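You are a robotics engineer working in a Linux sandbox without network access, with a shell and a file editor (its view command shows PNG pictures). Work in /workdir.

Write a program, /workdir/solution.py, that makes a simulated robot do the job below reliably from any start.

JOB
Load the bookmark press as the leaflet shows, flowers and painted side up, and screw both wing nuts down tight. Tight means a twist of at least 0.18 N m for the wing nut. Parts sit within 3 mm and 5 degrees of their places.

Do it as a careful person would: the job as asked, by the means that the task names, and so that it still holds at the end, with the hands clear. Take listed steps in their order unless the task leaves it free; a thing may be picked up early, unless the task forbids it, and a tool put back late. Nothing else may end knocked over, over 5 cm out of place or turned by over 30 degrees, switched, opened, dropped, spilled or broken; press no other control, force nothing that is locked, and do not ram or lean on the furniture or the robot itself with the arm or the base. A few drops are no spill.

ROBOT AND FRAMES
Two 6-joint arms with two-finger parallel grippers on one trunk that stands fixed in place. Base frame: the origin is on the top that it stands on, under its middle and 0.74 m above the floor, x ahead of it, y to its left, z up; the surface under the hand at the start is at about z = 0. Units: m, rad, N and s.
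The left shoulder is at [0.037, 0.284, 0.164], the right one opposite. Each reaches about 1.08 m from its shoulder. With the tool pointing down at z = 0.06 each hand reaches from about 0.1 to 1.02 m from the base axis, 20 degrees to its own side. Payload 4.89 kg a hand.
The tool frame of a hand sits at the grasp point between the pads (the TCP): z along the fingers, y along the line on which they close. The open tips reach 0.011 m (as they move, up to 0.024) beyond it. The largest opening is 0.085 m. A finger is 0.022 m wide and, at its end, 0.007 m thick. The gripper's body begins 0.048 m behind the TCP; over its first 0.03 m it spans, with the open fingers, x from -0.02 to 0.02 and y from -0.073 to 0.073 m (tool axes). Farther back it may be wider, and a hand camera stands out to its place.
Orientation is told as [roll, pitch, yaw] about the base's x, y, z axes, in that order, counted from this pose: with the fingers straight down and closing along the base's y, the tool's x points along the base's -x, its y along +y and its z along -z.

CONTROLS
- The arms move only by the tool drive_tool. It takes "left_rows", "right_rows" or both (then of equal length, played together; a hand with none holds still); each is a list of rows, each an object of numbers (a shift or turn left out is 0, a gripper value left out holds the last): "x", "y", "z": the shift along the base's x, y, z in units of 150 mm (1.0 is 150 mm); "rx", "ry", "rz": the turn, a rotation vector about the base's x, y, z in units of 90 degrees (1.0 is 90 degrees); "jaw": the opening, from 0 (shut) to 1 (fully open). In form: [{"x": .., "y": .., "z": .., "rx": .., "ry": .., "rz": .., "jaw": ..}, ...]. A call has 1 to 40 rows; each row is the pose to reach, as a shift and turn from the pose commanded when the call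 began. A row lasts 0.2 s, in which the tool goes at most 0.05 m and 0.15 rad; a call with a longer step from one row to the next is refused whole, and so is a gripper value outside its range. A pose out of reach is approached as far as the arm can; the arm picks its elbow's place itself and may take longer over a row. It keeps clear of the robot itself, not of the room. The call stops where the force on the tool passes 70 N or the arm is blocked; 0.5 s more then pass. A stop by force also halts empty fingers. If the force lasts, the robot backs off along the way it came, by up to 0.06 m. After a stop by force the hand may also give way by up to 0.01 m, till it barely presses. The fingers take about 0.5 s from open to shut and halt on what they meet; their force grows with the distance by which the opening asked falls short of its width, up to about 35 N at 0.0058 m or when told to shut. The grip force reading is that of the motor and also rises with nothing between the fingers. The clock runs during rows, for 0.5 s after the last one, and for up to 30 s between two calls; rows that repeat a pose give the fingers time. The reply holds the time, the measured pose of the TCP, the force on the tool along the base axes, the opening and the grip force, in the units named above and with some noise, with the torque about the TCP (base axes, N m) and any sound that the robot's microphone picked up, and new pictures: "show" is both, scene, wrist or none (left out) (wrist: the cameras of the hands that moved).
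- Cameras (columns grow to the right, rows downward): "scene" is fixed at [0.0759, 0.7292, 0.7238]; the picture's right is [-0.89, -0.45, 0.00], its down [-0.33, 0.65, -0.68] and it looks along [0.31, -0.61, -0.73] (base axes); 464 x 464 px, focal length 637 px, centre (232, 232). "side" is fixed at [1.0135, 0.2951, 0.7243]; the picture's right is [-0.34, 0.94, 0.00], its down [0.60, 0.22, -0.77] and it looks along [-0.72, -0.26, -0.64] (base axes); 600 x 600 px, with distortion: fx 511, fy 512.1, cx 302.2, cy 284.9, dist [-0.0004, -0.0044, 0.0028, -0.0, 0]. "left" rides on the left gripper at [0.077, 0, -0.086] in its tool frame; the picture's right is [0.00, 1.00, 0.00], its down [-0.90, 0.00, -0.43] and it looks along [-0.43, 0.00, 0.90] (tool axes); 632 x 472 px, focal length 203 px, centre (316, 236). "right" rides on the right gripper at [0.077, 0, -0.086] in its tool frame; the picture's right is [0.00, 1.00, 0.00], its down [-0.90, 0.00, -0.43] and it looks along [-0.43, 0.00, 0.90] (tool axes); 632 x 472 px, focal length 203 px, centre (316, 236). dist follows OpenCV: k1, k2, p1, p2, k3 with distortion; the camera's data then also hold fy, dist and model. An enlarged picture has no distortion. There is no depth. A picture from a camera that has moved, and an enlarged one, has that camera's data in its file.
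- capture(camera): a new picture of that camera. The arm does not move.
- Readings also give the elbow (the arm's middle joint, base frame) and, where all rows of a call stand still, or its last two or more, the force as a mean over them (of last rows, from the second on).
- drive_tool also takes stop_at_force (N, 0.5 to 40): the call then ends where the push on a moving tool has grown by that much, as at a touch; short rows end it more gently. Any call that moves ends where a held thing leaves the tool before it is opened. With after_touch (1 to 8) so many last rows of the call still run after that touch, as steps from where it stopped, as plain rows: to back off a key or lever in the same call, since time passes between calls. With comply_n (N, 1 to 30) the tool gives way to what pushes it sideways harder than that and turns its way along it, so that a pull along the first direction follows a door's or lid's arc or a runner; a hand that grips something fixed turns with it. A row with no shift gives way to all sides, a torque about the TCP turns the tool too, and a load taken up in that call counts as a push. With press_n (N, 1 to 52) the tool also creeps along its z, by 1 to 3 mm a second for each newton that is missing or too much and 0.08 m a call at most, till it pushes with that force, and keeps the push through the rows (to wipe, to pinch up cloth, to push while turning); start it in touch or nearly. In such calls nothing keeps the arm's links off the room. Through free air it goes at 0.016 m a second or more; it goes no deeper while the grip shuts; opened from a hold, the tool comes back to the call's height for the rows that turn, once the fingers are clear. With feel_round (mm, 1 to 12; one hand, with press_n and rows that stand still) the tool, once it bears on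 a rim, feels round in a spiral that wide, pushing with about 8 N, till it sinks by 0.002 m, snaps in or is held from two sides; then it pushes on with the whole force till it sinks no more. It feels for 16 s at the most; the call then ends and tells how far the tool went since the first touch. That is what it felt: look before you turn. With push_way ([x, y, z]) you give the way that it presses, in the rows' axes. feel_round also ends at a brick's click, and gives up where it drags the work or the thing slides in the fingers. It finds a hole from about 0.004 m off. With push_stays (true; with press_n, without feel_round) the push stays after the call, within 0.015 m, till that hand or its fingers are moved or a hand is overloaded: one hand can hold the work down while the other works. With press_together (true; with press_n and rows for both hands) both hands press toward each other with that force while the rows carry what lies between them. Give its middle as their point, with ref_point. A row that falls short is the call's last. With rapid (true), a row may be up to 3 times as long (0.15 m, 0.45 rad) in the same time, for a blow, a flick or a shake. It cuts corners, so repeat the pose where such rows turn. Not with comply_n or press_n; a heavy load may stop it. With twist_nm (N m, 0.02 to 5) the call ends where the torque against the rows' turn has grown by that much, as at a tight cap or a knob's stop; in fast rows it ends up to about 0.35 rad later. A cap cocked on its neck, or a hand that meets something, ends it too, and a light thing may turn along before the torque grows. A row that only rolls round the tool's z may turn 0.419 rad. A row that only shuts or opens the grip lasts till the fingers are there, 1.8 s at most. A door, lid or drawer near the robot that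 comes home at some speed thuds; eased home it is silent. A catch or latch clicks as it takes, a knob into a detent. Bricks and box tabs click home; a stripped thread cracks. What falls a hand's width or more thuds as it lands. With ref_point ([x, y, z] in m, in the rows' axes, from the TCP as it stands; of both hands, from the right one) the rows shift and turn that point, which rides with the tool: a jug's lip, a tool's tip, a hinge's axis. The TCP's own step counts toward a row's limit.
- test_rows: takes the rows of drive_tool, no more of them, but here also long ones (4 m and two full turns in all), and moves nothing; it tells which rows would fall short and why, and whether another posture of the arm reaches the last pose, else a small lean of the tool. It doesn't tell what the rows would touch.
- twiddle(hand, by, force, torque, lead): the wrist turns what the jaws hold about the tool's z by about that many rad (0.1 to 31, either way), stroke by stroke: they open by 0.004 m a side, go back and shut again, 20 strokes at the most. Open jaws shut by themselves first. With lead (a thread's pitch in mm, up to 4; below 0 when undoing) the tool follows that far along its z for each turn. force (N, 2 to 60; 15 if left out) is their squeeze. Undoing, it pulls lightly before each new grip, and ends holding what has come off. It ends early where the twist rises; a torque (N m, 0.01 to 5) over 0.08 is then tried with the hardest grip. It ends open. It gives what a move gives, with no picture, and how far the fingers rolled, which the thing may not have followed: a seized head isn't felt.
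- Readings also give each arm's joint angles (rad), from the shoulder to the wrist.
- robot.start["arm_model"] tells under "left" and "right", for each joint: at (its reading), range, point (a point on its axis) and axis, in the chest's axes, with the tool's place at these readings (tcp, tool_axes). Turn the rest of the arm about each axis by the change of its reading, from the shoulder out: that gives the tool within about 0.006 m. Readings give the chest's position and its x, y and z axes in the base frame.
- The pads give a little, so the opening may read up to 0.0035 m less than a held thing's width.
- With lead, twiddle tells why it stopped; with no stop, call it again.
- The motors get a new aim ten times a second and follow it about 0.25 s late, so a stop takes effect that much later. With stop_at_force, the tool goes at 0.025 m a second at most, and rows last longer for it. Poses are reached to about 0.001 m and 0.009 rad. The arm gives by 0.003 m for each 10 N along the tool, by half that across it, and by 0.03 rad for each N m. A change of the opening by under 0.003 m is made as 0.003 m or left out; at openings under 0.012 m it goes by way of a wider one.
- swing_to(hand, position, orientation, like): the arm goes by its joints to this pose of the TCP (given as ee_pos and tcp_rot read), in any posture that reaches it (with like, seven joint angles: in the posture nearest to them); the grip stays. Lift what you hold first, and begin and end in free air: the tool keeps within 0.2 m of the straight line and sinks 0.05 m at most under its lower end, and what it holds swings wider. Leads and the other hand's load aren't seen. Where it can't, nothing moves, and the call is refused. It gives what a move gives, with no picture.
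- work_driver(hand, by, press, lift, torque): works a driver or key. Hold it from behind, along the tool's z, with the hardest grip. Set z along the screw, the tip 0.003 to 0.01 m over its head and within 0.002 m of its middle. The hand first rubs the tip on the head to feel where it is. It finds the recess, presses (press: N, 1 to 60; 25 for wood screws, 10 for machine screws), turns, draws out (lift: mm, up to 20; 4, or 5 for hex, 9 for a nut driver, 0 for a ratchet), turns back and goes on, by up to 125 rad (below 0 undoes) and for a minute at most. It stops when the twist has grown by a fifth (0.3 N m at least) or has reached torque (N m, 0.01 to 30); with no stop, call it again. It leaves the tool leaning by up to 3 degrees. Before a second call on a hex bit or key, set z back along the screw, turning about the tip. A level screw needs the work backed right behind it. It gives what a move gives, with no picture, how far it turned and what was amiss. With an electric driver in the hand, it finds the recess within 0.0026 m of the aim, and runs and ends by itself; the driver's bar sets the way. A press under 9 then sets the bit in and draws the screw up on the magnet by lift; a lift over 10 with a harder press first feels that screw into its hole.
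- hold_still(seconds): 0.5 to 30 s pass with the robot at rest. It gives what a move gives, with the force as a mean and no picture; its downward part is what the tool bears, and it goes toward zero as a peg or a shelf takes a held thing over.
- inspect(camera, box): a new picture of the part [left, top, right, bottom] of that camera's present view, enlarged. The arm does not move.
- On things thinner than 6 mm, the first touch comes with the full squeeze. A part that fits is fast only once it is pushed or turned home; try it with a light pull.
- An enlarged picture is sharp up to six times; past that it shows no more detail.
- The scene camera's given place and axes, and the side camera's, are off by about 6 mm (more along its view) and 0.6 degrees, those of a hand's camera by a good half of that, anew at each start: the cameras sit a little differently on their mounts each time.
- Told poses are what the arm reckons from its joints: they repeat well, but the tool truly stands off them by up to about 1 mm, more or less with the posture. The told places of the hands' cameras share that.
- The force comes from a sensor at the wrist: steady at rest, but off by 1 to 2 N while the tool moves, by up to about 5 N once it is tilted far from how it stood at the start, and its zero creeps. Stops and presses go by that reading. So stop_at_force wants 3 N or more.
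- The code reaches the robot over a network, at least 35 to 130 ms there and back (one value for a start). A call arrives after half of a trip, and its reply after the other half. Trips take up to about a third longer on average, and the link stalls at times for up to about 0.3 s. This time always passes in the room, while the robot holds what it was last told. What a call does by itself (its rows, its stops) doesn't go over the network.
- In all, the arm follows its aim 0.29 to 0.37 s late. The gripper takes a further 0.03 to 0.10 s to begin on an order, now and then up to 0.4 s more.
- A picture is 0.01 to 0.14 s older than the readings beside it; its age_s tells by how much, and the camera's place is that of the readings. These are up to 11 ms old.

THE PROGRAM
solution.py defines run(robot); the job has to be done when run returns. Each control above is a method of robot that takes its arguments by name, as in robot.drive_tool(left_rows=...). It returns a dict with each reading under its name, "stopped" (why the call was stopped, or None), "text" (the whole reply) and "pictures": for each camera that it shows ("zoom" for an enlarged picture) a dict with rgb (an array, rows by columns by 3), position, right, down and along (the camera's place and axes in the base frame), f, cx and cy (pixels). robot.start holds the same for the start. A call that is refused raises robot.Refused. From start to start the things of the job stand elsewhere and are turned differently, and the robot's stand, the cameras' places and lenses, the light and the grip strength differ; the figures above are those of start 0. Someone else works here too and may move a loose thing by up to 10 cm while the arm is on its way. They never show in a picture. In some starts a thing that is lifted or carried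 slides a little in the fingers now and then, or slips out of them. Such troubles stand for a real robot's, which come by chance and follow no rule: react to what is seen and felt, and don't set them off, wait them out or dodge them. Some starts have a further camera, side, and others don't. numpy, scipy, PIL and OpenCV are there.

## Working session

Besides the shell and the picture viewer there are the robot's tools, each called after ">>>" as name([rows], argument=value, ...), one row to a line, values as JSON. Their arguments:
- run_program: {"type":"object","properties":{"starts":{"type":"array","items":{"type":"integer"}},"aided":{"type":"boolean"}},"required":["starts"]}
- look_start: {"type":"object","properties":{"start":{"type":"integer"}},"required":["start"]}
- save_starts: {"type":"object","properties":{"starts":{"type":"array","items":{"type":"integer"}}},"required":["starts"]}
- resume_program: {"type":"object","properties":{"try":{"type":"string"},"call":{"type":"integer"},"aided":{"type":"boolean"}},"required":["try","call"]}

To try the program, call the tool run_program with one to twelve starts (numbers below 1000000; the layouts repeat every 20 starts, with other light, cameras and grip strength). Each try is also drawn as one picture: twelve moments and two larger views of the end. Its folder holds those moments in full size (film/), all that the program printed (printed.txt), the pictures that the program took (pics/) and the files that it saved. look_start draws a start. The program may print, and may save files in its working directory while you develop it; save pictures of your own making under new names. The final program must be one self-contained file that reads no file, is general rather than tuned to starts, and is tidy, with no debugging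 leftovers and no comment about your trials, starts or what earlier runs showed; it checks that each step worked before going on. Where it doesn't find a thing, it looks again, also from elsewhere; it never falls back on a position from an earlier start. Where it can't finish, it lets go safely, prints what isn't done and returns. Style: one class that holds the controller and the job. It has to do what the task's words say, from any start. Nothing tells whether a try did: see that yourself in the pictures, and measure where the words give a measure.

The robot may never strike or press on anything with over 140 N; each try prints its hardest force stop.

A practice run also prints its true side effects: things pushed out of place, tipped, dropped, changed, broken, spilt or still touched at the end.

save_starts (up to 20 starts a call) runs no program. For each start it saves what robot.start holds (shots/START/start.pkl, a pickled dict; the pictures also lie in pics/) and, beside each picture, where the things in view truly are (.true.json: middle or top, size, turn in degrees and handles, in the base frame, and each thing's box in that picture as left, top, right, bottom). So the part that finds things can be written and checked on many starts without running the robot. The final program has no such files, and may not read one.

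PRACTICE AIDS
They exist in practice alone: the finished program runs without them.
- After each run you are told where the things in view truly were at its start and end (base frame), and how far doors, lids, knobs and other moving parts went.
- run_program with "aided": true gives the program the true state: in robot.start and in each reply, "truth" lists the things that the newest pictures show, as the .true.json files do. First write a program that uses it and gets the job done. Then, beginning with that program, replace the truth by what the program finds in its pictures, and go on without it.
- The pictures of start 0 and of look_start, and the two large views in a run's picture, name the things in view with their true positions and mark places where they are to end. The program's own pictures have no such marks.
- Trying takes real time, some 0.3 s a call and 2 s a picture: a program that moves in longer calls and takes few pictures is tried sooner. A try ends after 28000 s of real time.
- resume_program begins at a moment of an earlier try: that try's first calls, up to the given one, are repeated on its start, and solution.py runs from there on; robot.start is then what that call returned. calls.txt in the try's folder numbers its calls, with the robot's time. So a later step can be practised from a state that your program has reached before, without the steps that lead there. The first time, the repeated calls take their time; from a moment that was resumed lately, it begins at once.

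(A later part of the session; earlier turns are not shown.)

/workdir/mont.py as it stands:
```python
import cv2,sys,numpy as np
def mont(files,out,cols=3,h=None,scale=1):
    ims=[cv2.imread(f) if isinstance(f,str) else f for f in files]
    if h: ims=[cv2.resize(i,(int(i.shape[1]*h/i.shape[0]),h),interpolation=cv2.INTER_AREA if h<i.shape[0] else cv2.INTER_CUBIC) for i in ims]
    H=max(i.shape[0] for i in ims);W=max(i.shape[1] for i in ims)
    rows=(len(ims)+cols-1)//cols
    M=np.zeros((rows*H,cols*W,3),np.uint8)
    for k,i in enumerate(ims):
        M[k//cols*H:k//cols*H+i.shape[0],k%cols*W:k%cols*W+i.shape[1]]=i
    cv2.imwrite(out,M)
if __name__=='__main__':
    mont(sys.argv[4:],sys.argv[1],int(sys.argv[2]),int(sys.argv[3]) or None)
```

```bash
cd /workdir; cut -c1-330 runs/003_start0/printed.txt | sed 's/\["left joints[^"]*"//' | head -26; ls runs/003_start0/pics/*.png; python3 mont.py v/b.png 3 0 $(ls runs/003_start0/pics/*.png | grep -v -e 000_ -e side | tail -n 7)
```

```text
[{'name': 'bookmark press base', 'centre': [0.322, 0.044, 0.031], 'size': [0.2, 0.07, 0.063], 'yaw': 18.0, 'tilt': 0, 'foot_top_z': [0.0, 0.063]}] [{'name': 'corrugated card', 'centre': [0.337, 0.252, 0.021], 'size': [0.19, 0.056, 0.004], 'yaw': -7.0, 'tilt': 0, 'foot_top_z': [0.019, 0.023]}, {'name': 'corrugated card', 'centre'
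6.5 None [0.4008, 0.15, 0.0351] [0.0, 0.0, 1.395] F [0.0, 0.2, 0.6] M [0.0, 0.01, 0.01] w 0.0852 0.1 ]
STOP stopped in row 14 (left hand): the force on the tool changed by as much as was asked; the commanded pose now lies on the row's line, as far along as the tool got
10.0 stopped in row 14 (left hand): the force on the tool changed by as much as was asked; the commanded pose now lies on the row's line, as far along as the tool got [0.4003, 0.1505, 0.0107] [0.0, 0.0, 1.395] F [-0.3, -0.1, 1.0] M [0.05, -0.04, 0.0] w 0.0852 0.3 
11.1 None [0.4003, 0.1505, 0.0107] [0.0, 0.0, 1.395] F [-0.3, -0.3, 1.0] M [0.08, -0.01, 0.01] w 0.0852 0.4 []
13.5 None [0.3995, 0.1501, 0.0348] [0.0, 0.0, 1.395] F [0.4, 0.2, 0.0] M [-0.02, 0.08, 0.0] w 0.0704 0.0 ]
STOP stopped in row 12 (left hand): the force on the tool changed by as much as was asked; the commanded pose now lies on the row's line, as far along as the tool got
16.6 stopped in row 12 (left hand): the force on the tool changed by as much as was asked; the commanded pose now lies on the row's line, as far along as the tool got [0.4003, 0.1498, 0.016] [0.0, 0.0, 1.395] F [0.4, -0.1, 0.6] M [0.01, 0.04, 0.0] w 0.0704 0.1 , "
17.7 None [0.4003, 0.1498, 0.016] [0.0, 0.0, 1.395] F [0.4, -0.4, 0.3] M [0.06, 0.03, 0.02] w 0.0704 0.0 []
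20.1 None [0.4, 0.1498, 0.035] [-0.002, 0.0, 1.395] F [0.1, -0.2, -0.9] M [0.05, 0.02, -0.01] w 0.0564 0.1 ]
STOP stopped in row 10 (left hand): the force on the tool changed by as much as was asked; the commanded pose now lies on the row's line, as far along as the tool got
22.7 stopped in row 10 (left hand): the force on the tool changed by as much as was asked; the commanded pose now lies on the row's line, as far along as the tool got [0.4001, 0.1498, 0.0196] [0.0, 0.0, 1.395] F [0.0, -0.6, 0.5] M [0.09, -0.02, 0.0] w 0.0564 0.1 ,
23.8 None [0.4001, 0.1498, 0.0196] [-0.002, 0.0, 1.395] F [0.0, -0.3, 0.2] M [0.05, -0.01, 0.02] w 0.0564 0.1 []
26.2 None [0.3999, 0.1504, 0.0351] [-0.002, 0.0, 1.395] F [-0.3, -0.1, -1.0] M [0.02, -0.04, 0.01] w 0.0324 0.1 ]
STOP stopped in row 8 (left hand): the force on the tool changed by as much as was asked; the commanded pose now lies on the row's line, as far along as the tool got
28.4 stopped in row 8 (left hand): the force on the tool changed by as much as was asked; the commanded pose now lies on the row's line, as far along as the tool got [0.3999, 0.15, 0.0234] [0.0, 0.0, 1.403] F [-0.2, 0.2, 0.4] M [-0.02, -0.02, 0.0] w 0.0324 0.0 , "
29.5 None [0.3999, 0.15, 0.0234] [0.0, 0.0, 1.403] F [-0.4, 0.4, 0.0] M [-0.05, -0.04, 0.01] w 0.0324 0.7 []
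31.9 None [0.3998, 0.1502, 0.0349] [0.006, 0.005, 1.394] F [0.0, -0.1, -1.0] M [0.03, 0.02, 0.01] w 0.0104 0.1 ]
STOP stopped in row 8 (left hand): the force on the tool changed by as much as was asked; the commanded pose now lies on the row's line, as far along as the tool got
34.0 stopped in row 8 (left hand): the force on the tool changed by as much as was asked; the commanded pose now lies on the row's line, as far along as the tool got [0.4003, 0.1497, 0.0243] [0.006, 0.005, 1.394] F [-0.9, 0.3, 0.8] M [-0.05, -0.08, 0.01] w 0.0104 0.1 ["left joints allow a turn about the tool's z of: [4.712, -1.2
35.1 None [0.4003, 0.1497, 0.0244] [0.006, 0.005, 1.394] F [-0.6, 0.2, 0.2] M [-0.05, -0.05, 0.01] w 0.0104 0.1 []
37.5 None [0.4002, 0.1502, 0.0346] [-0.002, 0.0, 1.395] F [-0.4, -0.3, -0.2] M [0.06, -0.05, 0.0] w 0.0 24.5 ]
STOP stopped in row 8 (left hand): the force on the tool changed by as much as was asked; the commanded pose now lies on the row's line, as far along as the tool got
39.7 stopped in row 8 (left hand): the force on the tool changed by as much as was asked; the commanded pose now lies on the row's line, as far along as the tool got [0.4, 0.1501, 0.0239] [0.0, 0.0, 1.395] F [-0.1, 0.0, 1.0] M [-0.01, -0.01, 0.0] w 0.0 25.5 , "sto
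40.8 None [0.4, 0.1501, 0.0239] [-0.002, 0.0, 1.395] F [-0.3, 0.0, 0.2] M [0.02, -0.03, 0.0] w 0.0 25.1 []
47.0 None [0.3521, 0.2501, 0.0364] [0.001, 0.004, -0.121] F [-0.1, -0.2, 0.1] M [0.04, 0.0, 0.0] w 0.072 0.0 ]
runs/003_start0/pics/000_left.png
runs/003_start0/pics/000_right.png
runs/003_start0/pics/000_scene.png
runs/003_start0/pics/000_side.png
runs/003_start0/pics/039_left.png
runs/003_start0/pics/043_left.png
runs/003_start0/pics/045_left.png
runs/003_start0/pics/050_left.png
runs/003_start0/pics/051_zoom.png
runs/003_start0/pics/052_zoom.png
runs/003_start0/pics/053_side.png
runs/003_start0/pics/056_left.png
runs/003_start0/pics/059_left.png
runs/003_start0/pics/060_side.png
```

View /workdir/v/b.png

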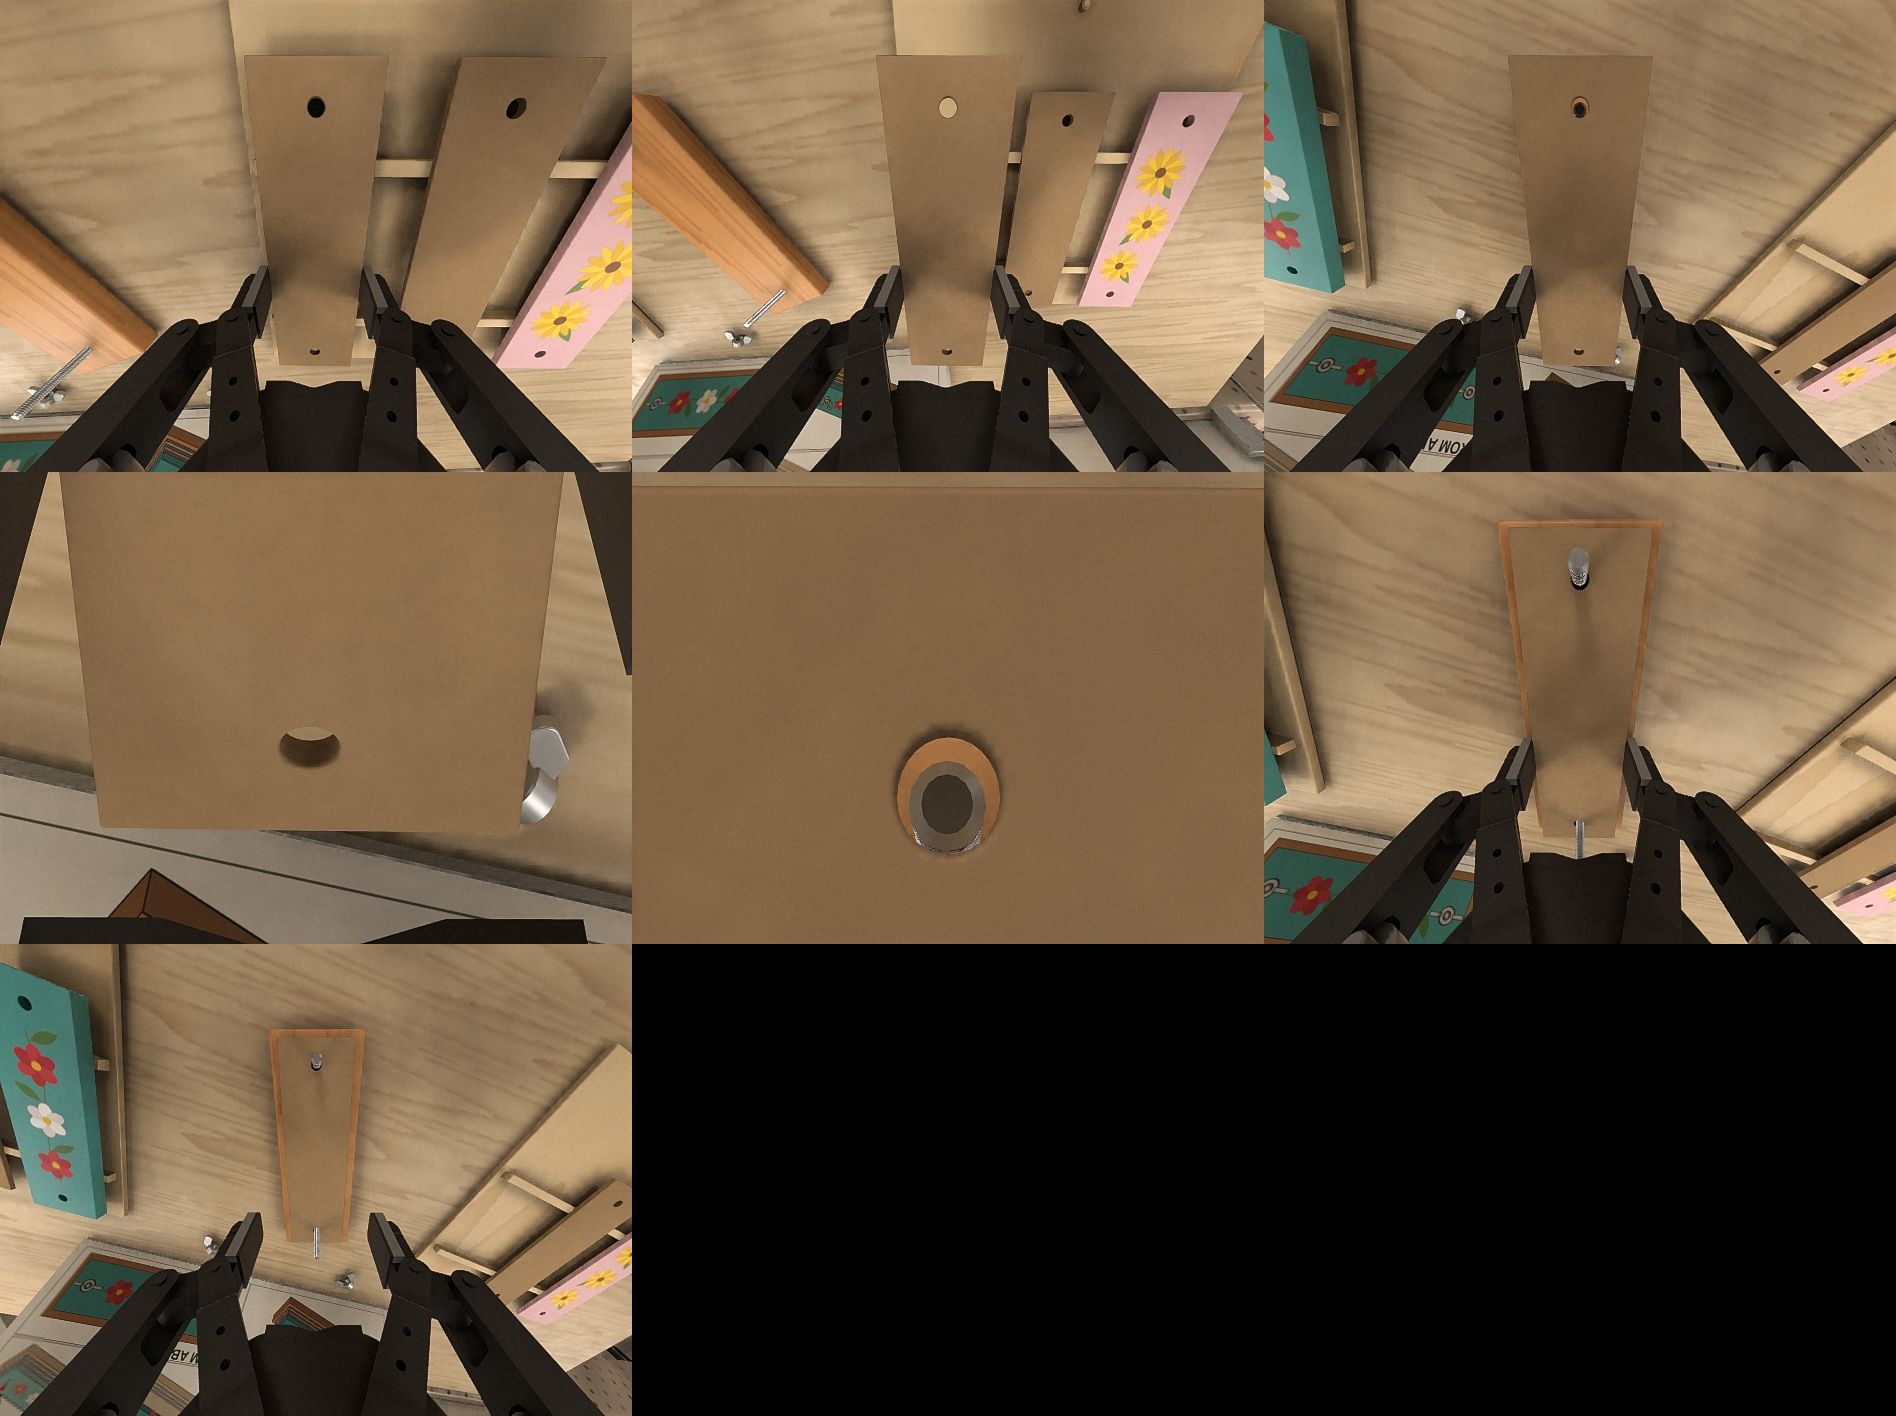

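```bash
cd /workdir; cat > lib1.py <<'E'
import numpy as np, cv2, pickle, time
from scipy.spatial.transform import Rotation as Rot
R0=np.diag([-1.,1,-1])
def rv(v): return Rot.from_rotvec(np.asarray(v,float)).as_matrix()
def rz(a): return rv([0,0,a])
def ry(a): return rv([0,a,0])
def rx(a): return rv([a,0,0])
def logR(R): return Rot.from_matrix(R).as_rotvec()
D=np.pi/180
def tip(w): return -0.0329+np.sqrt(0.05715**2-(w/2-0.0054)**2)
def things(r):
    T={}
    for t in r['truth']: T.setdefault(t['name'],[]).append(t)
    return T
def proj(pic,X):
    d=np.asarray(X,float)-pic['position']
    z=d@pic['along']
    return np.stack([pic['cx']+pic['f']*(d@pic['right'])/z,pic['cy']+pic['f']*(d@pic['down'])/z],-1)
class C:
    def __init__(s,robot):
        s.r=robot; s.last=robot.start
        if 'left_ee_pos' not in s.last: s.call('hold_still',seconds=0.5)
        s.cmd={h:s.pose(h) for h in ('left','right')}
    def st(s,h,tag=''):
        r=s.last
        print(tag,r['clock'],r[h+'_ee_pos'],r[h+'_tcp_rot'],'F',r[h+'_ft_force'],'M',r[h+'_moment'],'w',r[h+'_grip_width'],r[h+'_grasp_force'],[l for l in r['text'].split('\n') if not l.startswith(('left','right','chest','clock'))])
    def pose(s,h):
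        return np.array(s.last[h+'_ee_pos'],float), Rot.from_euler('xyz',s.last[h+'_tcp_rot']).as_matrix()@R0
    def call(s,name,**k):
        r=getattr(s.r,name)(**k)
        if 'left_ee_pos' in r: s.last=r
        return r
    def rows(s,dp,dr,jaw=None,step=0.04,astep=0.13,n=None):
        n=n or max(1,int(np.ceil(max(np.linalg.norm(dp)/step,np.linalg.norm(dr)/astep))))
        out=[]
        for i in range(1,n+1):
            a=dp*i/n/0.15; b=dr*i/n/(np.pi/2)
            row=dict(x=float(a[0]),y=float(a[1]),z=float(a[2]),rx=float(b[0]),ry=float(b[1]),rz=float(b[2]))
            if jaw is not None: row['jaw']=float(min(1,jaw/0.085))
            out.append(row)
        return out
    def rel(s,h,dp=(0,0,0),dr=(0,0,0),jaw=None,step=0.04,astep=0.13,hold=0,**k):
        dp=np.asarray(dp,float); dr=np.asarray(dr,float)
        rows=s.rows(dp,dr,jaw,step,astep)
        rows+= [rows[-1]]*hold
        r=s.call('drive_tool',**{h+'_rows':rows},**k)
        p0,Rc=s.cmd[h]
        s.cmd[h]=(p0+dp,rv(dr)@Rc)
        if r['stopped'] or 'press_n' in k: s.cmd[h]=s.pose(h)
        return r
    def move(s,h,p=None,R=None,fine=0,**k):
        p0,Rc=s.cmd[h]
        p=p0 if p is None else np.asarray(p,float); R=Rc if R is None else R
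        r=s.rel(h,p-p0,logR(R@Rc.T),**k)
        for i in range(fine):
            pm,Rm=s.pose(h); e=p-pm; er=logR(R@Rm.T)
            if np.linalg.norm(e)<0.0003 and np.linalg.norm(er)<0.003: break
            r=s.rel(h,e,er)
        return r
    def cap(s,cam,name=None):
        r=s.call('capture',camera=cam); p=r['pictures'][cam]
        return p
    def zoom(s,cam,pt,pic,half):
        u=proj(pic,pt)
        r=s.call('inspect',camera=cam,box=[int(u[0]-half*4/3),int(u[1]-half),int(u[0]+half*4/3),int(u[1]+half)])
        return r['pictures']['zoom']
E
cat lib1.py > solution.py; cat >> solution.py <<'E'
def run(robot):
    c=C(robot)
    T=things(robot.start)
    b=T['bookmark press base'][0]
    cards=sorted(T['corrugated card'],key=lambda t:t['centre'][1])
    seq=[cards[1],T['pansy blotter'][0],cards[2],T['daisy blotter'][0],cards[0],T['painted press board'][0]]
    park={'left':[0.36,0.45,0.2],'right':[0.36,-0.42,0.2]}
    for h in park:
        p=c.cmd[h][0]; c.move(h,[p[0],p[1],0.36]); c.move(h,[0.38,p[1],0.36]); c.move(h,park[h],R0)
    top=0.02
    for t in seq:
        h='left' if t['centre'][1]>b['centre'][1] else 'right'
        R=rz(t['yaw']*D)@R0; p=np.array(t['centre'])-R[:,0]*0.015
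        c.move(h,[p[0],p[1],0.11],R,jaw=0.07)
        c.move(h,[p[0],p[1],0.036],R,fine=3); c.st(h,'pick')
        c.move(h,jaw=0.05,hold=2)
        c.move(h,[p[0],p[1],0.11])
        R=rz(b['yaw']*D)@R0; p=np.array(b['centre'])-R[:,0]*0.015
        c.move(h,[p[0],p[1],0.11],R)
        c.move(h,[p[0],p[1],0.084],R,fine=4); c.st(h,'over')
        c.rel(h,[0,0,top+0.0215-0.084],stop_at_force=4,step=0.004); c.st(h,'down')
        c.move(h,jaw=0.07,hold=2)
        c.move(h,[p[0],p[1],0.11]); 
        top+=t['size'][2]
        c.move(h,park[h],R0)
    c.cap('side')
    h='left'
    for tgt in ([0.168,0.342,0.035],[0.195,0.397,0.035],[0.171,0.272,0.035],[0.102,0.225,0.026],[0.24,0.35,0.035]):
      for hh in ('left','right'):
        p0=c.cmd[hh][0]
        rows=c.rows(np.array([0.36,0.3,0.15])-p0,np.zeros(3),n=1)+c.rows(np.array([tgt[0],tgt[1],0.15])-p0,np.zeros(3),n=1)+c.rows(np.array(tgt)-p0,np.zeros(3),n=1)
        r=robot.test_rows(**{hh+'_rows':rows})
        print(hh,tgt,{k:v for k,v in r.items() if k not in('truth','text')},r['text'])
E
```

```text
(no output)
```

>>> run_program(starts=[0], aided=true)

```text
start 0: the program ran to its end; ended at 134 s after 103 calls; force stops 0; side effects: none; picture: runs/004_start0/film.png
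truly, at the start (base frame, m): bookmark press base middle [0.322, 0.044, 0.031], turned 18.0 degrees; corrugated card middle [0.337, 0.252, 0.021], turned -7.0 degrees; pansy blotter middle [0.345, -0.341, 0.022], turned -2.0 degrees; corrugated card middle [0.349, -0.257, 0.021], turned -2.0 degrees; daisy blotter middle [0.358, 0.419, 0.022], turned -7.0 degrees; corrugated card middle [0.348, 0.335, 0.021], turned -7.0 degrees; painted press board middle [0.352, -0.173, 0.025], turned -2.0 degrees; wing nut middle [0.48, 0.139, 0.007], turned -33.0 degrees; wing nut middle [0.472, -0.039, 0.007], turned -117.0 degrees; bookmark press leaflet middle [0.614, 0.014, 0.133], turned -91.0 degrees; blotter rest board middle [0.316, -0.256, 0.01], turned -92.0 degrees; card rest board middle [0.315, 0.34, 0.01], turned -97.0 degrees; brush washer plug middle [0.824, 0.2, 0.06], turned 90.0 degrees; bud vase middle [0.85, 0.0, 0.067], turned 0.0 degrees; lantern base middle [0.632, -0.36, -0.163], turned -90.0 degrees; paint tube middle [0.94, -0.07, 0.064], turned 80.0 degrees
truly, at the end (base frame, m): bookmark press base middle [0.322, 0.044, 0.031], turned 18.0 degrees; corrugated card middle [0.322, 0.044, 0.022], turned 18.0 degrees; pansy blotter middle [0.322, 0.045, 0.026], turned 18.0 degrees; corrugated card middle [0.322, 0.044, 0.04], turned 18.0 degrees; daisy blotter middle [0.323, 0.044, 0.035], turned 18.0 degrees; corrugated card middle [0.323, 0.044, 0.031], turned 18.0 degrees; painted press board middle [0.322, 0.045, 0.048], turned 18.0 degrees; wing nut middle [0.48, 0.139, 0.007], turned -33.0 degrees; wing nut middle [0.472, -0.039, 0.007], turned -117.0 degrees; card rest board middle [0.315, 0.34, 0.01], turned -97.0 degrees; blotter rest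 board middle [0.316, -0.256, 0.01], turned -92.0 degrees
t the base axes)", 'pictures': {}} left hand would fall short: row 2, 3 (row 2: the arm would meet the robot's body; short by 0.01 m and 0.0 rad; no clear posture reaches the last pose from here; it does with the tool turned by [0.262, 0.0, 0.0] rad about the base axes)
right [0.171, 0.272, 0.035] {'stopped': None, 'right hand would fall short': 'row 2, 3 (row 2: the arm would meet the other arm; short by 0.107 m and 0.0 rad; no clear posture reaches the last pose from here)', 'pictures': {}} right hand would fall short: row 2, 3 (row 2: the arm would meet the other arm; short by 0.107 m and 0.0 rad; no clear posture reaches the last pose from here)
left [0.102, 0.225, 0.026] {'stopped': None, 'left hand would fall short': "row 3 (row 3: the arm would meet the robot's body; short by 0.089 m and 0.0 rad; no clear posture reaches the last pose from here; it does with the tool turned by [0.192, 0.192, 0.0] rad about the base axes)", 'pictures': {}} left hand would fall short: row 3 (row 3: the arm would meet the robot's body; short by 0.089 m and 0.0 rad; no clear posture reaches the last pose from here; it does with the tool turned by [0.192, 0.192, 0.0] rad about the base axes)
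right [0.102, 0.225, 0.026] {'stopped': None, 'right hand would fall short': 'row 2, 3 (row 2: the arm would meet the other arm; short by 0.183 m and 0.0 rad; no clear posture reaches the last pose from here)', 'pictures': {}} right hand would fall short: row 2, 3 (row 2: the arm would meet the other arm; short by 0.183 m and 0.0 rad; no clear posture reaches the last pose from here)
left [0.24, 0.35, 0.035] {'stopped': None, 'left hand would fall short': "row 3 (row 3: the arm would meet the robot's body; short by 0.107 m and 0.0 rad; no clear posture reaches the last pose from here; it does with the tool turned by [0.0, 0.262, 0.0] rad about the base axes)", 'pictures': {}} left hand would fall short: row 3 (row 3: the arm would meet the robot's body; short by 0.107 m and 0.0 rad; no clear posture reaches the last pose from here; it does with the tool turned by [0.0, 0.262, 0.0] rad about the base axes)
right [0.24, 0.35, 0.035] {'stopped': None, 'right hand would fall short': 'row 2, 3 (row 2: the arm would meet the other arm; short by 0.069 m and 0.0 rad; no clear posture reaches the last pose from here)', 'pictures': {}} right hand would fall short: row 2, 3 (row 2: the arm would meet the other arm; short by 0.069 m and 0.0 rad; no clear posture reaches the last pose from here)
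```

```bash
cd /workdir; cut -c1-900 runs/004_start0/printed.txt; tail -15 runs/004_start0/calls.txt
```

```text
pick 14.0 [0.3518, 0.2502, 0.0361] [0.0, 0.002, -0.12] F [0.0, -0.4, 0.5] M [0.07, 0.03, 0.01] w 0.0704 0.0 []
over 20.5 [0.3363, 0.0488, 0.0842] [0.0, 0.002, 0.314] F [0.7, 0.1, 0.4] M [0.0, 0.11, 0.0] w 0.056 30.8 []
down 23.4 [0.3362, 0.0489, 0.0415] [0.0, 0.003, 0.312] F [-0.3, 0.1, 0.2] M [0.01, 0.04, 0.0] w 0.056 30.2 []
pick 31.3 [0.3599, -0.3415, 0.0361] [0.002, 0.0, -0.035] F [-0.1, 0.2, 0.3] M [-0.01, -0.02, 0.02] w 0.07 0.0 []
over 41.2 [0.336, 0.0493, 0.0834] [0.005, 0.002, 0.316] F [-0.4, 0.3, 0.1] M [-0.06, -0.06, 0.02] w 0.056 27.2 []
down 43.9 [0.3362, 0.0497, 0.0465] [0.003, 0.012, 0.316] F [-0.1, 0.4, 3.3] M [-0.19, 0.26, 0.02] w 0.056 27.1 []
pick 55.0 [0.363, 0.3329, 0.0354] [-0.002, 0.006, -0.126] F [0.1, 0.2, -0.1] M [-0.02, 0.03, 0.0] w 0.07 0.0 []
over 60.8 [0.3362, 0.0486, 0.084] [0.0, 0.0, 0.314] F [0.3, 0.0, 0.3] M [0.0, 0.06, 0.0] w 0.056 26.3 []
down 63.3 [0.3364, 0.0486, 0.0506] [0.0, 0.0, 0.314] F [-0.1, -0.3, 0.0] M [0.06, 0.0, 0.0] w 0.056 26.7 []
pick 73.9 [0.3731, 0.417, 0.0361] [0.002, 0.002, -0.121] F [0.8, 0.0, -0.1] M [-0.01, 0.13, 0.01] w 0.0708 0.1 []
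over 83.7 [0.3362, 0.0479, 0.0839] [0.004, 0.0, 0.314] F [0.1, -0.4, -0.5] M [0.06, 0.04, 0.0] w 0.056 27.4 []
down 85.0 [0.3363, 0.0483, 0.0783] [0.004, 0.0, 0.314] F [-0.2, 0.3, -0.8] M [0.01, 0.01, 0.02] w 0.056 27.4 ["stopped in row 4 (left hand): the force on the tool changed by as much as was asked; the commanded pose now lies on the row's line, as far along as the tool got"]
pick 95.8 [0.3641, -0.2574, 0.0358] [0.003, 0.002, -0.035] F [-0.3, 0.2, 0.1] M [-0.04, -0.04, 0.03] w 0.07 0.0 []
over 101.7 [0.3362, 0.0486, 0.0838] [0.0, 0.001, 0.316] F [-0.3, 0.1, 0.6] M [-0.02, -0.03, 0.02] w 0.056 29.3 []
down 103.8 [0.3361, 0.0485, 0.0595] [0.0, 0.001, 0.316] F [0.7, -0.1, 0.4] M [0.01, 0.1, 0.02] w 0.056 28.9 []
pick 115.5 [0.3664, -0.1736, 0.036] [0.002, 0.004, -0.033] F [0.8, -0.5, 0.4] M [0.09, 0.11, 0.02] w 0.0708 0.0 []
over 124.8 [0.3357, 0.0491, 0.0833] [0.0, 0.002, 0.316] F [0.1, 0.3, -0.7] M [-0.02, 0.01, 0.01] w 0.056 30.2 []
down 126.7 [0.3355, 0.0492, 0.0635] [0.0, 0.002, 0.316] F [0.3, 0.3, 0.1] M [-0.03, 0.03, 0.01] w 0.056 30.5 []
left [0.168, 0.342, 0.035] {'stopped': None, 'left hand would fall short': "row 2, 3 (row 2: the arm would meet the robot's body; short by 0.058 m and 0.0 rad; no clear posture reaches the last pose from here)", 'pictures': {}} left hand would fall short: row 2, 3 (row 2: the arm would meet the robot's body; short by 0.058 m and 0.0 rad; no clear posture reaches the last pose from here)
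right [0.168, 0.342, 0.035] {'stopped': None, 'right hand would fall short': 'row 2, 3 (row 2: the arm would meet the other arm; short by 0.124 m and 0.0 rad; no clear posture reaches the last pose from here)', 'pictures': {}} right hand would fall short: row 2, 3 (row 2: the arm would meet the other arm; short by 0.124 m and 0.0 rad; no clear posture reaches the last pose from here)
left [0.195, 0.397, 0.035] {'stopped': None, 'left hand would fall short': "row 2, 3 (row 2: the arm would meet the robot's body; short by 0.046 m and 0.0 rad; no clear posture reaches the last pose from here; it does with the tool turned by [0.0, 0.524, 0.0] rad about the base axes)", 'pictures': {}} left hand would fall short: row 2, 3 (row 2: the arm would meet the robot's body; short by 0.046 m and 0.0 rad; no clear posture reaches the last pose from here; it does with the tool turned by [0.0, 0.524, 0.0] rad about the base axes)
right [0.195, 0.397, 0.035] {'stopped': None, 'right hand would fall short': 'row 2, 3 (row 2: the arm would meet the other arm; short by 0.136 m and 0.0 rad; no clear posture reaches the last pose from here)', 'pictures': {}} right hand would fall short: row 2, 3 (row 2: the arm would meet the other arm; short by 0.136 m and 0.0 rad; no clear posture reaches the last pose from here)
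left [0.171, 0.272, 0.035] {'stopped': None, 'left hand would fall short': "row 2, 3 (row 2: the arm would meet the robot's body; short by 0.01 m and 0.0 rad; no clear posture reaches the last pose from here; it does with the tool turned by [0.262, 0.0, 0.0] rad about the base axes)", 'pictures': {}} left hand would fall short: row 2, 3 (row 2: the arm would meet the robot's body; short by 0.01 m and 0.0 rad; no clear posture reaches the last pose from here; it does with the tool turned by [0.262, 0.0, 0.0] rad about the base axes)
right [0.171, 0.272, 0.035] {'stopped': None, 'right hand would fall short': 'row 2, 3 (row 2: the arm would meet the other arm; short by 0.107 m and 0.0 rad; no clear posture reaches the last pose from here)', 'pictures': {}} right hand would fall short: row 2, 3 (row 2: the arm would meet the other arm; short by 0.107 m and 0.0 rad; no clear posture reaches the last pose from here)
left [0.102, 0.225, 0.026] {'stopped': None, 'left hand would fall short': "row 3 (row 3: the arm would meet the robot's body; short by 0.089 m and 0.0 rad; no clear posture reaches the last pose from here; it does with the tool turned by [0.192, 0.192, 0.0] rad about the base axes)", 'pictures': {}} left hand would fall short: row 3 (row 3: the arm would meet the robot's body; short by 0.089 m and 0.0 rad; no clear posture reaches the last pose from here; it does with the tool turned by [0.192, 0.192, 0.0] rad about the base axes)
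right [0.102, 0.225, 0.026] {'stopped': None, 'right hand would fall short': 'row 2, 3 (row 2: the arm would meet the other arm; short by 0.183 m and 0.0 rad; no clear posture reaches the last pose from here)', 'pictures': {}} right hand would fall short: row 2, 3 (row 2: the arm would meet the other arm; short by 0.183 m and 0.0 rad; no clear posture reaches the last pose from here)
left [0.24, 0.35, 0.035] {'stopped': None, 'left hand would fall short': "row 3 (row 3: the arm would meet the robot's body; short by 0.107 m and 0.0 rad; no clear posture reaches the last pose from here; it does with the tool turned by [0.0, 0.262, 0.0] rad about the base axes)", 'pictures': {}} left hand would fall short: row 3 (row 3: the arm would meet the robot's body; short by 0.107 m and 0.0 rad; no clear posture reaches the last pose from here; it does with the tool turned by [0.0, 0.262, 0.0] rad about the base axes)
right [0.24, 0.35, 0.035] {'stopped': None, 'right hand would fall short': 'row 2, 3 (row 2: the arm would meet the other arm; short by 0.069 m and 0.0 rad; no clear posture reaches the last pose from here)', 'pictures': {}} right hand would fall short: row 2, 3 (row 2: the arm would meet the other arm; short by 0.069 m and 0.0 rad; no clear posture reaches the last pose from here)
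89 126.7 s drive_tool
90 128.2 s drive_tool
91 129.3 s drive_tool
92 132.4 s drive_tool
93 132.5 s capture
94 132.6 s test_rows
95 132.7 s test_rows
96 132.8 s test_rows
97 132.9 s test_rows
98 133.1 s test_rows
99 133.2 s test_rows
100 133.2 s test_rows
101 133.3 s test_rows
102 133.4 s test_rows
103 133.5 s test_rows
```

```bash
cd /workdir; cat lib1.py > solution.py; cat >> solution.py <<'E'
def nuts(c,h):
    r=c.call('capture',camera=h)
    n=things(r).get('wing nut',[])
    print('NUTS',[(t['centre'],t['yaw'],t['tilt'],t['foot_top_z']) for t in n])
    return n,r['pictures'][h]
def run(robot):
    c=C(robot)
    h='left'
    n=np.array([0.48,0.139,0.007]); a=rz((-33-90)*D)[:,0]
    R=rz((-33+90)*D)@R0
    p=n+a*0.005
    c.move(h,[p[0],p[1],0.12],R,jaw=0.044)
    c.move(h,[p[0],p[1],0.05],R,fine=2)
    _,pic=nuts(c,h); c.zoom(h,n,pic,40)
    c.move(h,[p[0],p[1],tip(0.032)+0.0012],R,fine=2); c.st(h)
    c.move(h,jaw=0.026,hold=3); c.st(h)
    c.move(h,[p[0],p[1],0.07]); c.st(h)
    _,pic=nuts(c,h); c.zoom(h,c.pose(h)[0]-[0,0,0.018],pic,40)
    # a was -123deg with tool yaw 57: a = -(forward)
    S=np.array([0.348,0.335,0.009])
    R=rz(-90*D)@R0   # a = +y
    c.move(h,[S[0],S[1],0.07],R)
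    c.move(h,[S[0],S[1],S[2]+tip(0.032)+0.0015],R,fine=2); c.st(h)
    c.move(h,jaw=0.044,hold=3)
    c.move(h,[S[0],S[1],0.06])
    n,pic=nuts(c,h); c.zoom(h,S+[0,0,0.007],pic,40)
    n=min(n,key=lambda t:np.linalg.norm(t['centre']-S)); a=rz((n['yaw']-90)*D)[:,0]
    grip=np.array(n['centre'])+a*0.006
    R=rz((n['yaw']+90)*D)@R0
    th=55*D
    ax=np.cross([0,0,1],a)
    R1=rv(ax*th)@R
    off=np.array([-0.006,0,tip(0.032)-0.004])
    print('low side', R1[:,0])
    p=grip-R1@off
    c.move(h,p+[0,0,0.04],R1); c.st(h)
    c.move(h,p+[0,0,0.01],R1,fine=2); c.st(h)
    c.rel(h,[0,0,-0.012],stop_at_force=3,step=0.002); c.st(h); print('planned',p)
    c.rel(h,[0,0,0.0007]); c.st(h)
    _,pic=nuts(c,h); c.zoom(h,grip,pic,40)
    c.move(h,jaw=0.026,hold=3); c.st(h)
    c.rel(h,[0,0,0.03])
    _,pic=nuts(c,h); c.zoom(h,grip+[0,0,0.03],pic,40)
    R2=rv(-ax*np.pi/2)@R1
    g2=np.array([grip[0],grip[1],S[2]+0.015])
    p=g2-R2@off
    c.move(h,p+[0,0,0.03],R2); c.st(h)
    c.move(h,p+[0,0,0.008],R2,fine=2)
    _,pic=nuts(c,h); c.zoom(h,g2,pic,40)
    c.rel(h,[0,0,-0.012],stop_at_force=3,step=0.002); c.st(h); print('planned',p)
    c.cap('side')
    c.move(h,jaw=0.044,hold=3); c.st(h)
    c.rel(h,[0,0,0.04])
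    c.move(h,[g2[0],g2[1],0.07],R)
    _,pic=nuts(c,h); c.zoom(h,g2,pic,40)
E
```

```text
(no output)
```

>>> resume_program(try="004_start0", call=92, aided=true)

```text
start 0: the program ran to its end; ended at 177 s after 46 calls; force stops 0; side effects: none; picture: runs/005_start0/film.png
truly, at the start (base frame, m): bookmark press base middle [0.322, 0.044, 0.031], turned 18.0 degrees; corrugated card middle [0.337, 0.252, 0.021], turned -7.0 degrees; pansy blotter middle [0.345, -0.341, 0.022], turned -2.0 degrees; corrugated card middle [0.349, -0.257, 0.021], turned -2.0 degrees; daisy blotter middle [0.358, 0.419, 0.022], turned -7.0 degrees; corrugated card middle [0.348, 0.335, 0.021], turned -7.0 degrees; painted press board middle [0.352, -0.173, 0.025], turned -2.0 degrees; wing nut middle [0.48, 0.139, 0.007], turned -33.0 degrees; wing nut middle [0.472, -0.039, 0.007], turned -117.0 degrees; bookmark press leaflet middle [0.614, 0.014, 0.133], turned -91.0 degrees; blotter rest board middle [0.316, -0.256, 0.01], turned -92.0 degrees; card rest board middle [0.315, 0.34, 0.01], turned -97.0 degrees; brush washer plug middle [0.824, 0.2, 0.06], turned 90.0 degrees; bud vase middle [0.85, 0.0, 0.067], turned 0.0 degrees; lantern base middle [0.632, -0.36, -0.163], turned -90.0 degrees; paint tube middle [0.94, -0.07, 0.064], turned 80.0 degrees
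truly, at the end (base frame, m): bookmark press base middle [0.322, 0.044, 0.031], turned 18.0 degrees; corrugated card middle [0.322, 0.044, 0.022], turned 18.0 degrees; pansy blotter middle [0.322, 0.045, 0.026], turned 18.0 degrees; corrugated card middle [0.322, 0.044, 0.04], turned 18.0 degrees; daisy blotter middle [0.323, 0.044, 0.035], turned 18.0 degrees; corrugated card middle [0.323, 0.044, 0.031], turned 18.0 degrees; painted press board middle [0.322, 0.045, 0.048], turned 18.0 degrees; wing nut middle [0.357, 0.326, 0.016], turned 165.0 degrees; wing nut middle [0.472, -0.039, 0.007], turned -117.0 degrees; card rest board middle [0.315, 0.34, 0.01], turned -97.0 degrees; blotter rest board middle [0.316, -0.256, 0.01], turned -92.0 degrees; bookmark press leaflet middle [0.614, 0.014, 0.133], turned -91.0 degrees
NUTS [([0.48, 0.139, 0.007], -33.0, 90, [0.0, 0.014]), ([0.472, -0.039, 0.007], -117.0, 90, [0.0, 0.014])]
 140.7 [0.4772, 0.1349, 0.0252] [0.0, -0.003, 0.998] F [0.0, 0.3, -0.2] M [-0.01, -0.02, -0.01] w 0.044 0.2 []
 142.4 [0.4771, 0.135, 0.0252] [0.0, -0.007, 0.998] F [-0.1, 0.5, -0.2] M [-0.04, -0.01, -0.01] w 0.032 29.4 []
 143.5 [0.4778, 0.135, 0.0706] [0.0, -0.005, 0.998] F [-0.2, 0.1, -0.5] M [0.0, 0.0, 0.0] w 0.0324 11.8 []
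NUTS [([0.48, 0.139, 0.051], -34.0, 82, [0.043, 0.06]), ([0.472, -0.039, 0.007], -117.0, 90, [0.0, 0.014])]
 151.1 [0.3488, 0.3348, 0.0342] [0.002, -0.002, -1.571] F [-0.6, 1.1, 5.2] M [-0.01, -0.06, 0.01] w 0.032 29.4 []
NUTS [([0.351, 0.33, 0.016], 178.0, 90, [0.004, 0.027]), ([0.472, -0.039, 0.007], -117.0, 90, [0.0, 0.014])]
low side [ 0.02001753  0.57322703 -0.81915204]
 156.6 [0.3523, 0.3553, 0.0626] [0.01, -0.96, -1.607] F [2.3, -1.4, -0.9] M [0.02, 0.19, -0.25] w 0.0436 0.1 []
 159.3 [0.352, 0.3552, 0.032] [0.007, -0.96, -1.615] F [2.3, -1.2, -0.6] M [0.05, 0.18, -0.23] w 0.0436 0.1 []
 160.5 [0.352, 0.3555, 0.0307] [0.005, -0.96, -1.613] F [2.5, -1.5, 0.6] M [0.1, 0.18, -0.23] w 0.0436 0.0 ["stopped in row 3 (left hand): the force on the tool changed by as much as was asked; the commanded pose now lies on the row's line, as far along as the tool got"]
planned [0.35188006 0.35520163 0.02213123]
 161.4 [0.3521, 0.3555, 0.0318] [0.0, -0.951, -1.6] F [2.1, -1.5, -0.6] M [0.06, 0.16, -0.21] w 0.0436 0.0 []
NUTS [([0.351, 0.33, 0.016], 178.0, 90, [0.004, 0.027]), ([0.472, -0.039, 0.007], -117.0, 90, [0.0, 0.014])]
 163.3 [0.3521, 0.3557, 0.0318] [0.0, -0.951, -1.599] F [2.1, -0.7, 0.3] M [0.03, 0.15, -0.2] w 0.0256 0.1 []
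NUTS [([0.357, 0.326, 0.016], 165.0, 90, [0.004, 0.027]), ([0.472, -0.039, 0.007], -117.0, 90, [0.0, 0.014])]
 167.8 [0.3514, 0.3292, 0.073] [0.007, 0.618, -1.597] F [-1.4, 1.9, -0.7] M [-0.15, -0.09, -0.05] w 0.0256 0.0 []
NUTS [([0.357, 0.326, 0.016], 165.0, 90, [0.004, 0.027]), ([0.472, -0.039, 0.007], -117.0, 90, [0.0, 0.014])]
 172.6 [0.351, 0.33, 0.0388] [-0.003, 0.613, -1.604] F [-0.8, 2.0, 0.3] M [-0.24, -0.05, 0.0] w 0.0256 0.0 []
planned [0.35099542 0.32986885 0.04321699]
 174.4 [0.351, 0.33, 0.0388] [-0.003, 0.612, -1.602] F [-1.0, 2.0, 0.2] M [-0.24, -0.07, -0.01] w 0.0436 0.1 []
NUTS [([0.357, 0.326, 0.016], 165.0, 90, [0.004, 0.027]), ([0.472, -0.039, 0.007], -117.0, 90, [0.0, 0.014])]
```

```bash
cd /workdir; ls runs/005_start0/pics/*.png | tr '\n' ' '; python3 mont.py v/b.png 3 400 $(ls runs/005_start0/pics/*.png | grep -v -e 000_ | grep -e zoom -e side| tail -n 8)
```

```text
runs/005_start0/pics/121_left.png runs/005_start0/pics/122_zoom.png runs/005_start0/pics/128_left.png runs/005_start0/pics/129_zoom.png runs/005_start0/pics/137_left.png runs/005_start0/pics/138_zoom.png runs/005_start0/pics/146_left.png runs/005_start0/pics/147_zoom.png runs/005_start0/pics/150_left.png runs/005_start0/pics/151_zoom.png runs/005_start0/pics/157_left.png runs/005_start0/pics/158_zoom.png runs/005_start0/pics/160_side.png runs/005_start0/pics/165_left.png runs/005_start0/pics/166_zoom.png 
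```

View /workdir/v/b.png

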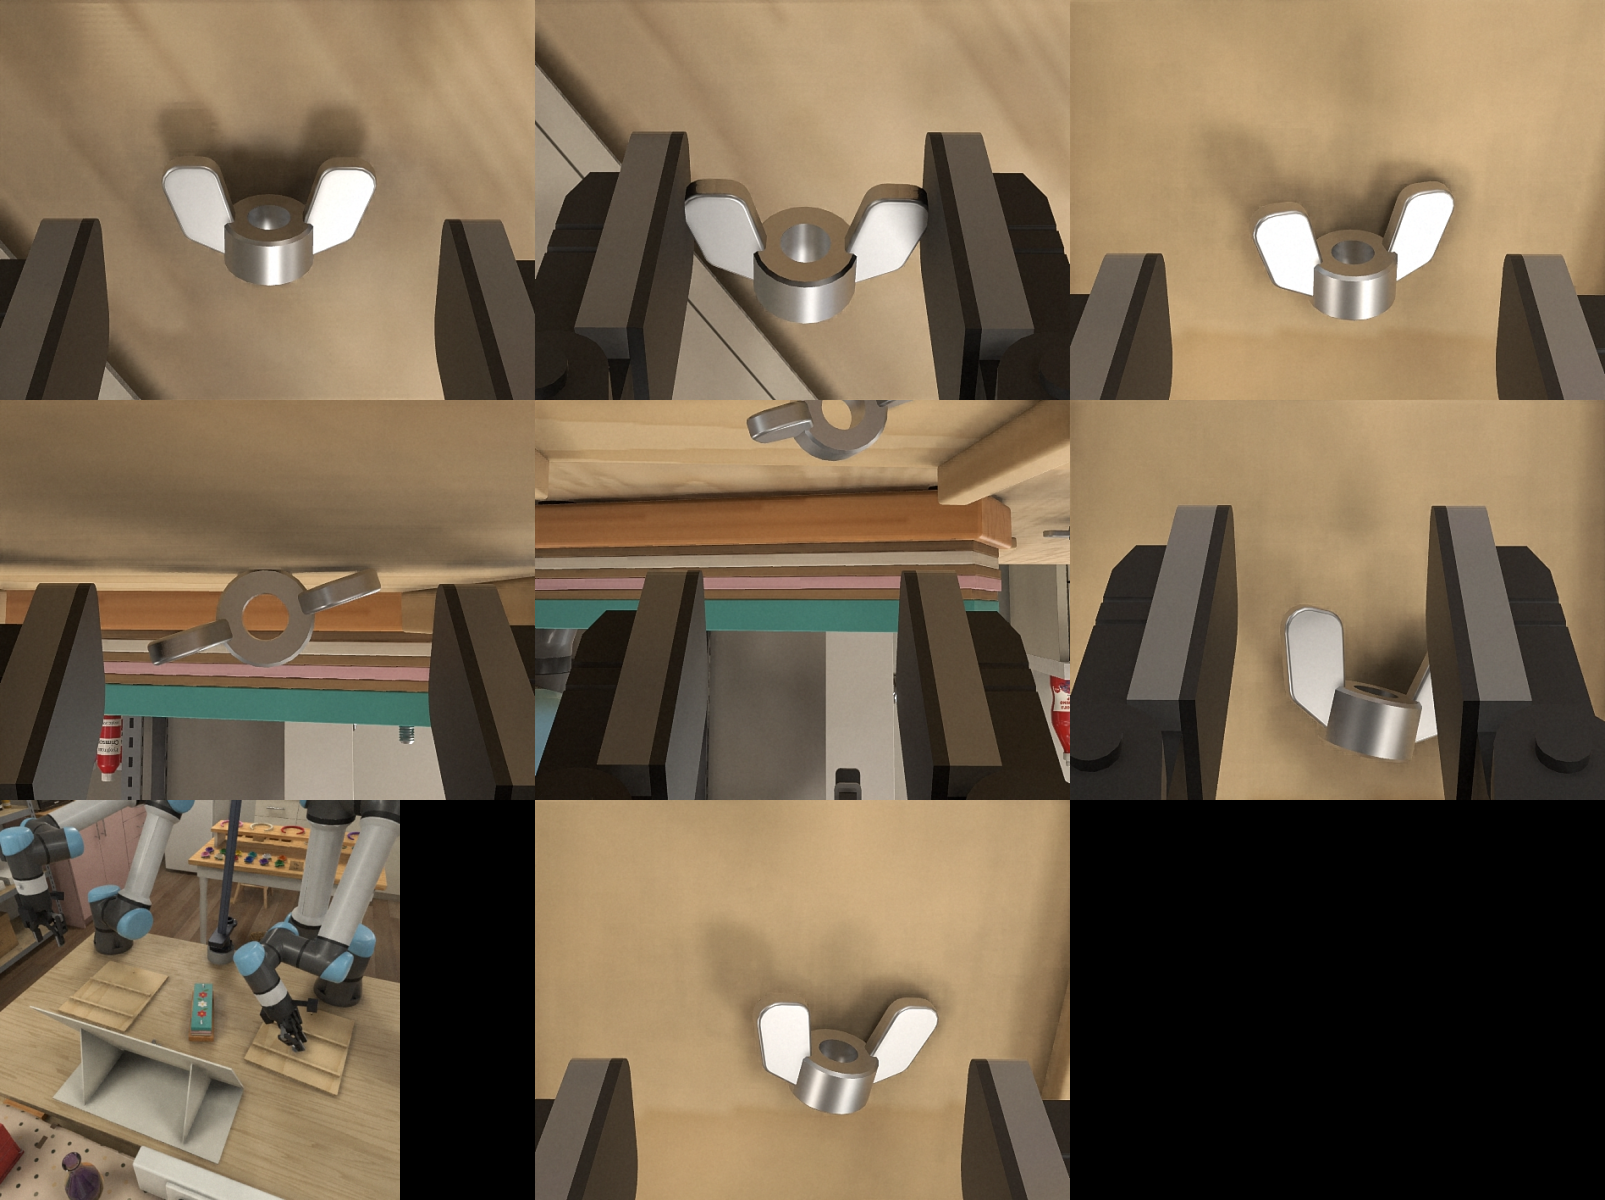

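```bash
cd /workdir; cat lib1.py > solution.py; cat >> solution.py <<'E'
def nuts(c,h):
    r=c.call('capture',camera=h)
    n=things(r).get('wing nut',[])
    print('NUTS',[(t['centre'],t['yaw'],t['tilt'],t['foot_top_z']) for t in n])
    return n,r['pictures'][h]
def run(robot):
    c=C(robot)
    h='left'
    n=np.array([0.48,0.139,0.007]); a=rz((-33-90)*D)[:,0]
    R=rz((-33+90)*D)@R0
    p=n+a*0.005
    c.move(h,[p[0],p[1],0.12],R,jaw=0.044)
    c.move(h,[p[0],p[1],0.05],R)
    c.move(h,[p[0],p[1],tip(0.032)+0.0008],R,fine=2); c.st(h)
    c.move(h,jaw=0.02,hold=3); c.st(h)
    c.move(h,[p[0],p[1],0.07]); c.st(h)
    _,pic=nuts(c,h); c.zoom(h,c.pose(h)[0]-[0,0,0.018],pic,40)
    c.move(h,[0.42,0.3,0.1],R0)
    S=np.array([0.6,0.42,0.0])
    off=np.array([0,0,tip(0.032)-0.0062])
    c.move(h,[S[0],S[1],0.1],R0)
    R1=ry(-70*D)@R0
    c.move(h,S+[0,0,0.06]-R1@off,R1); c.st(h)
    c.move(h,S+[0,0,0.022]-R1@off,R1); c.st(h)
    _,pic=nuts(c,h); c.zoom(h,c.pose(h)[0]+R1@off,pic,40)
    c.rel(h,[0,0,-0.012],stop_at_force=3,step=0.001); c.st(h); print(c.pose(h)[0]+R1@off)
    nuts(c,h)
    c.cap('side')
    c.move(h,jaw=0.046,hold=3); c.st(h)
    _,pic=nuts(c,h); c.zoom(h,c.pose(h)[0]+R1@off,pic,40)
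    c.rel(h,[0,0,0.04])
    c.move(h,[S[0],S[1],0.07],R0)
    n,pic=nuts(c,h); c.zoom(h,S+[0,0,0.01],pic,40)
    n=min(n,key=lambda t:np.linalg.norm(t['centre']-S))
    for yaw in (0,45,90):
      for back in (0.077,0.02):
        R=rz(yaw*D)@R0
        p=np.array(n['centre'])-R[:,0]*back
        c.move(h,[p[0],p[1],0.055],R,jaw=0.085); pic=c.cap(h); c.zoom(h,n['centre'],pic,40)
E
```

```text
(no output)
```

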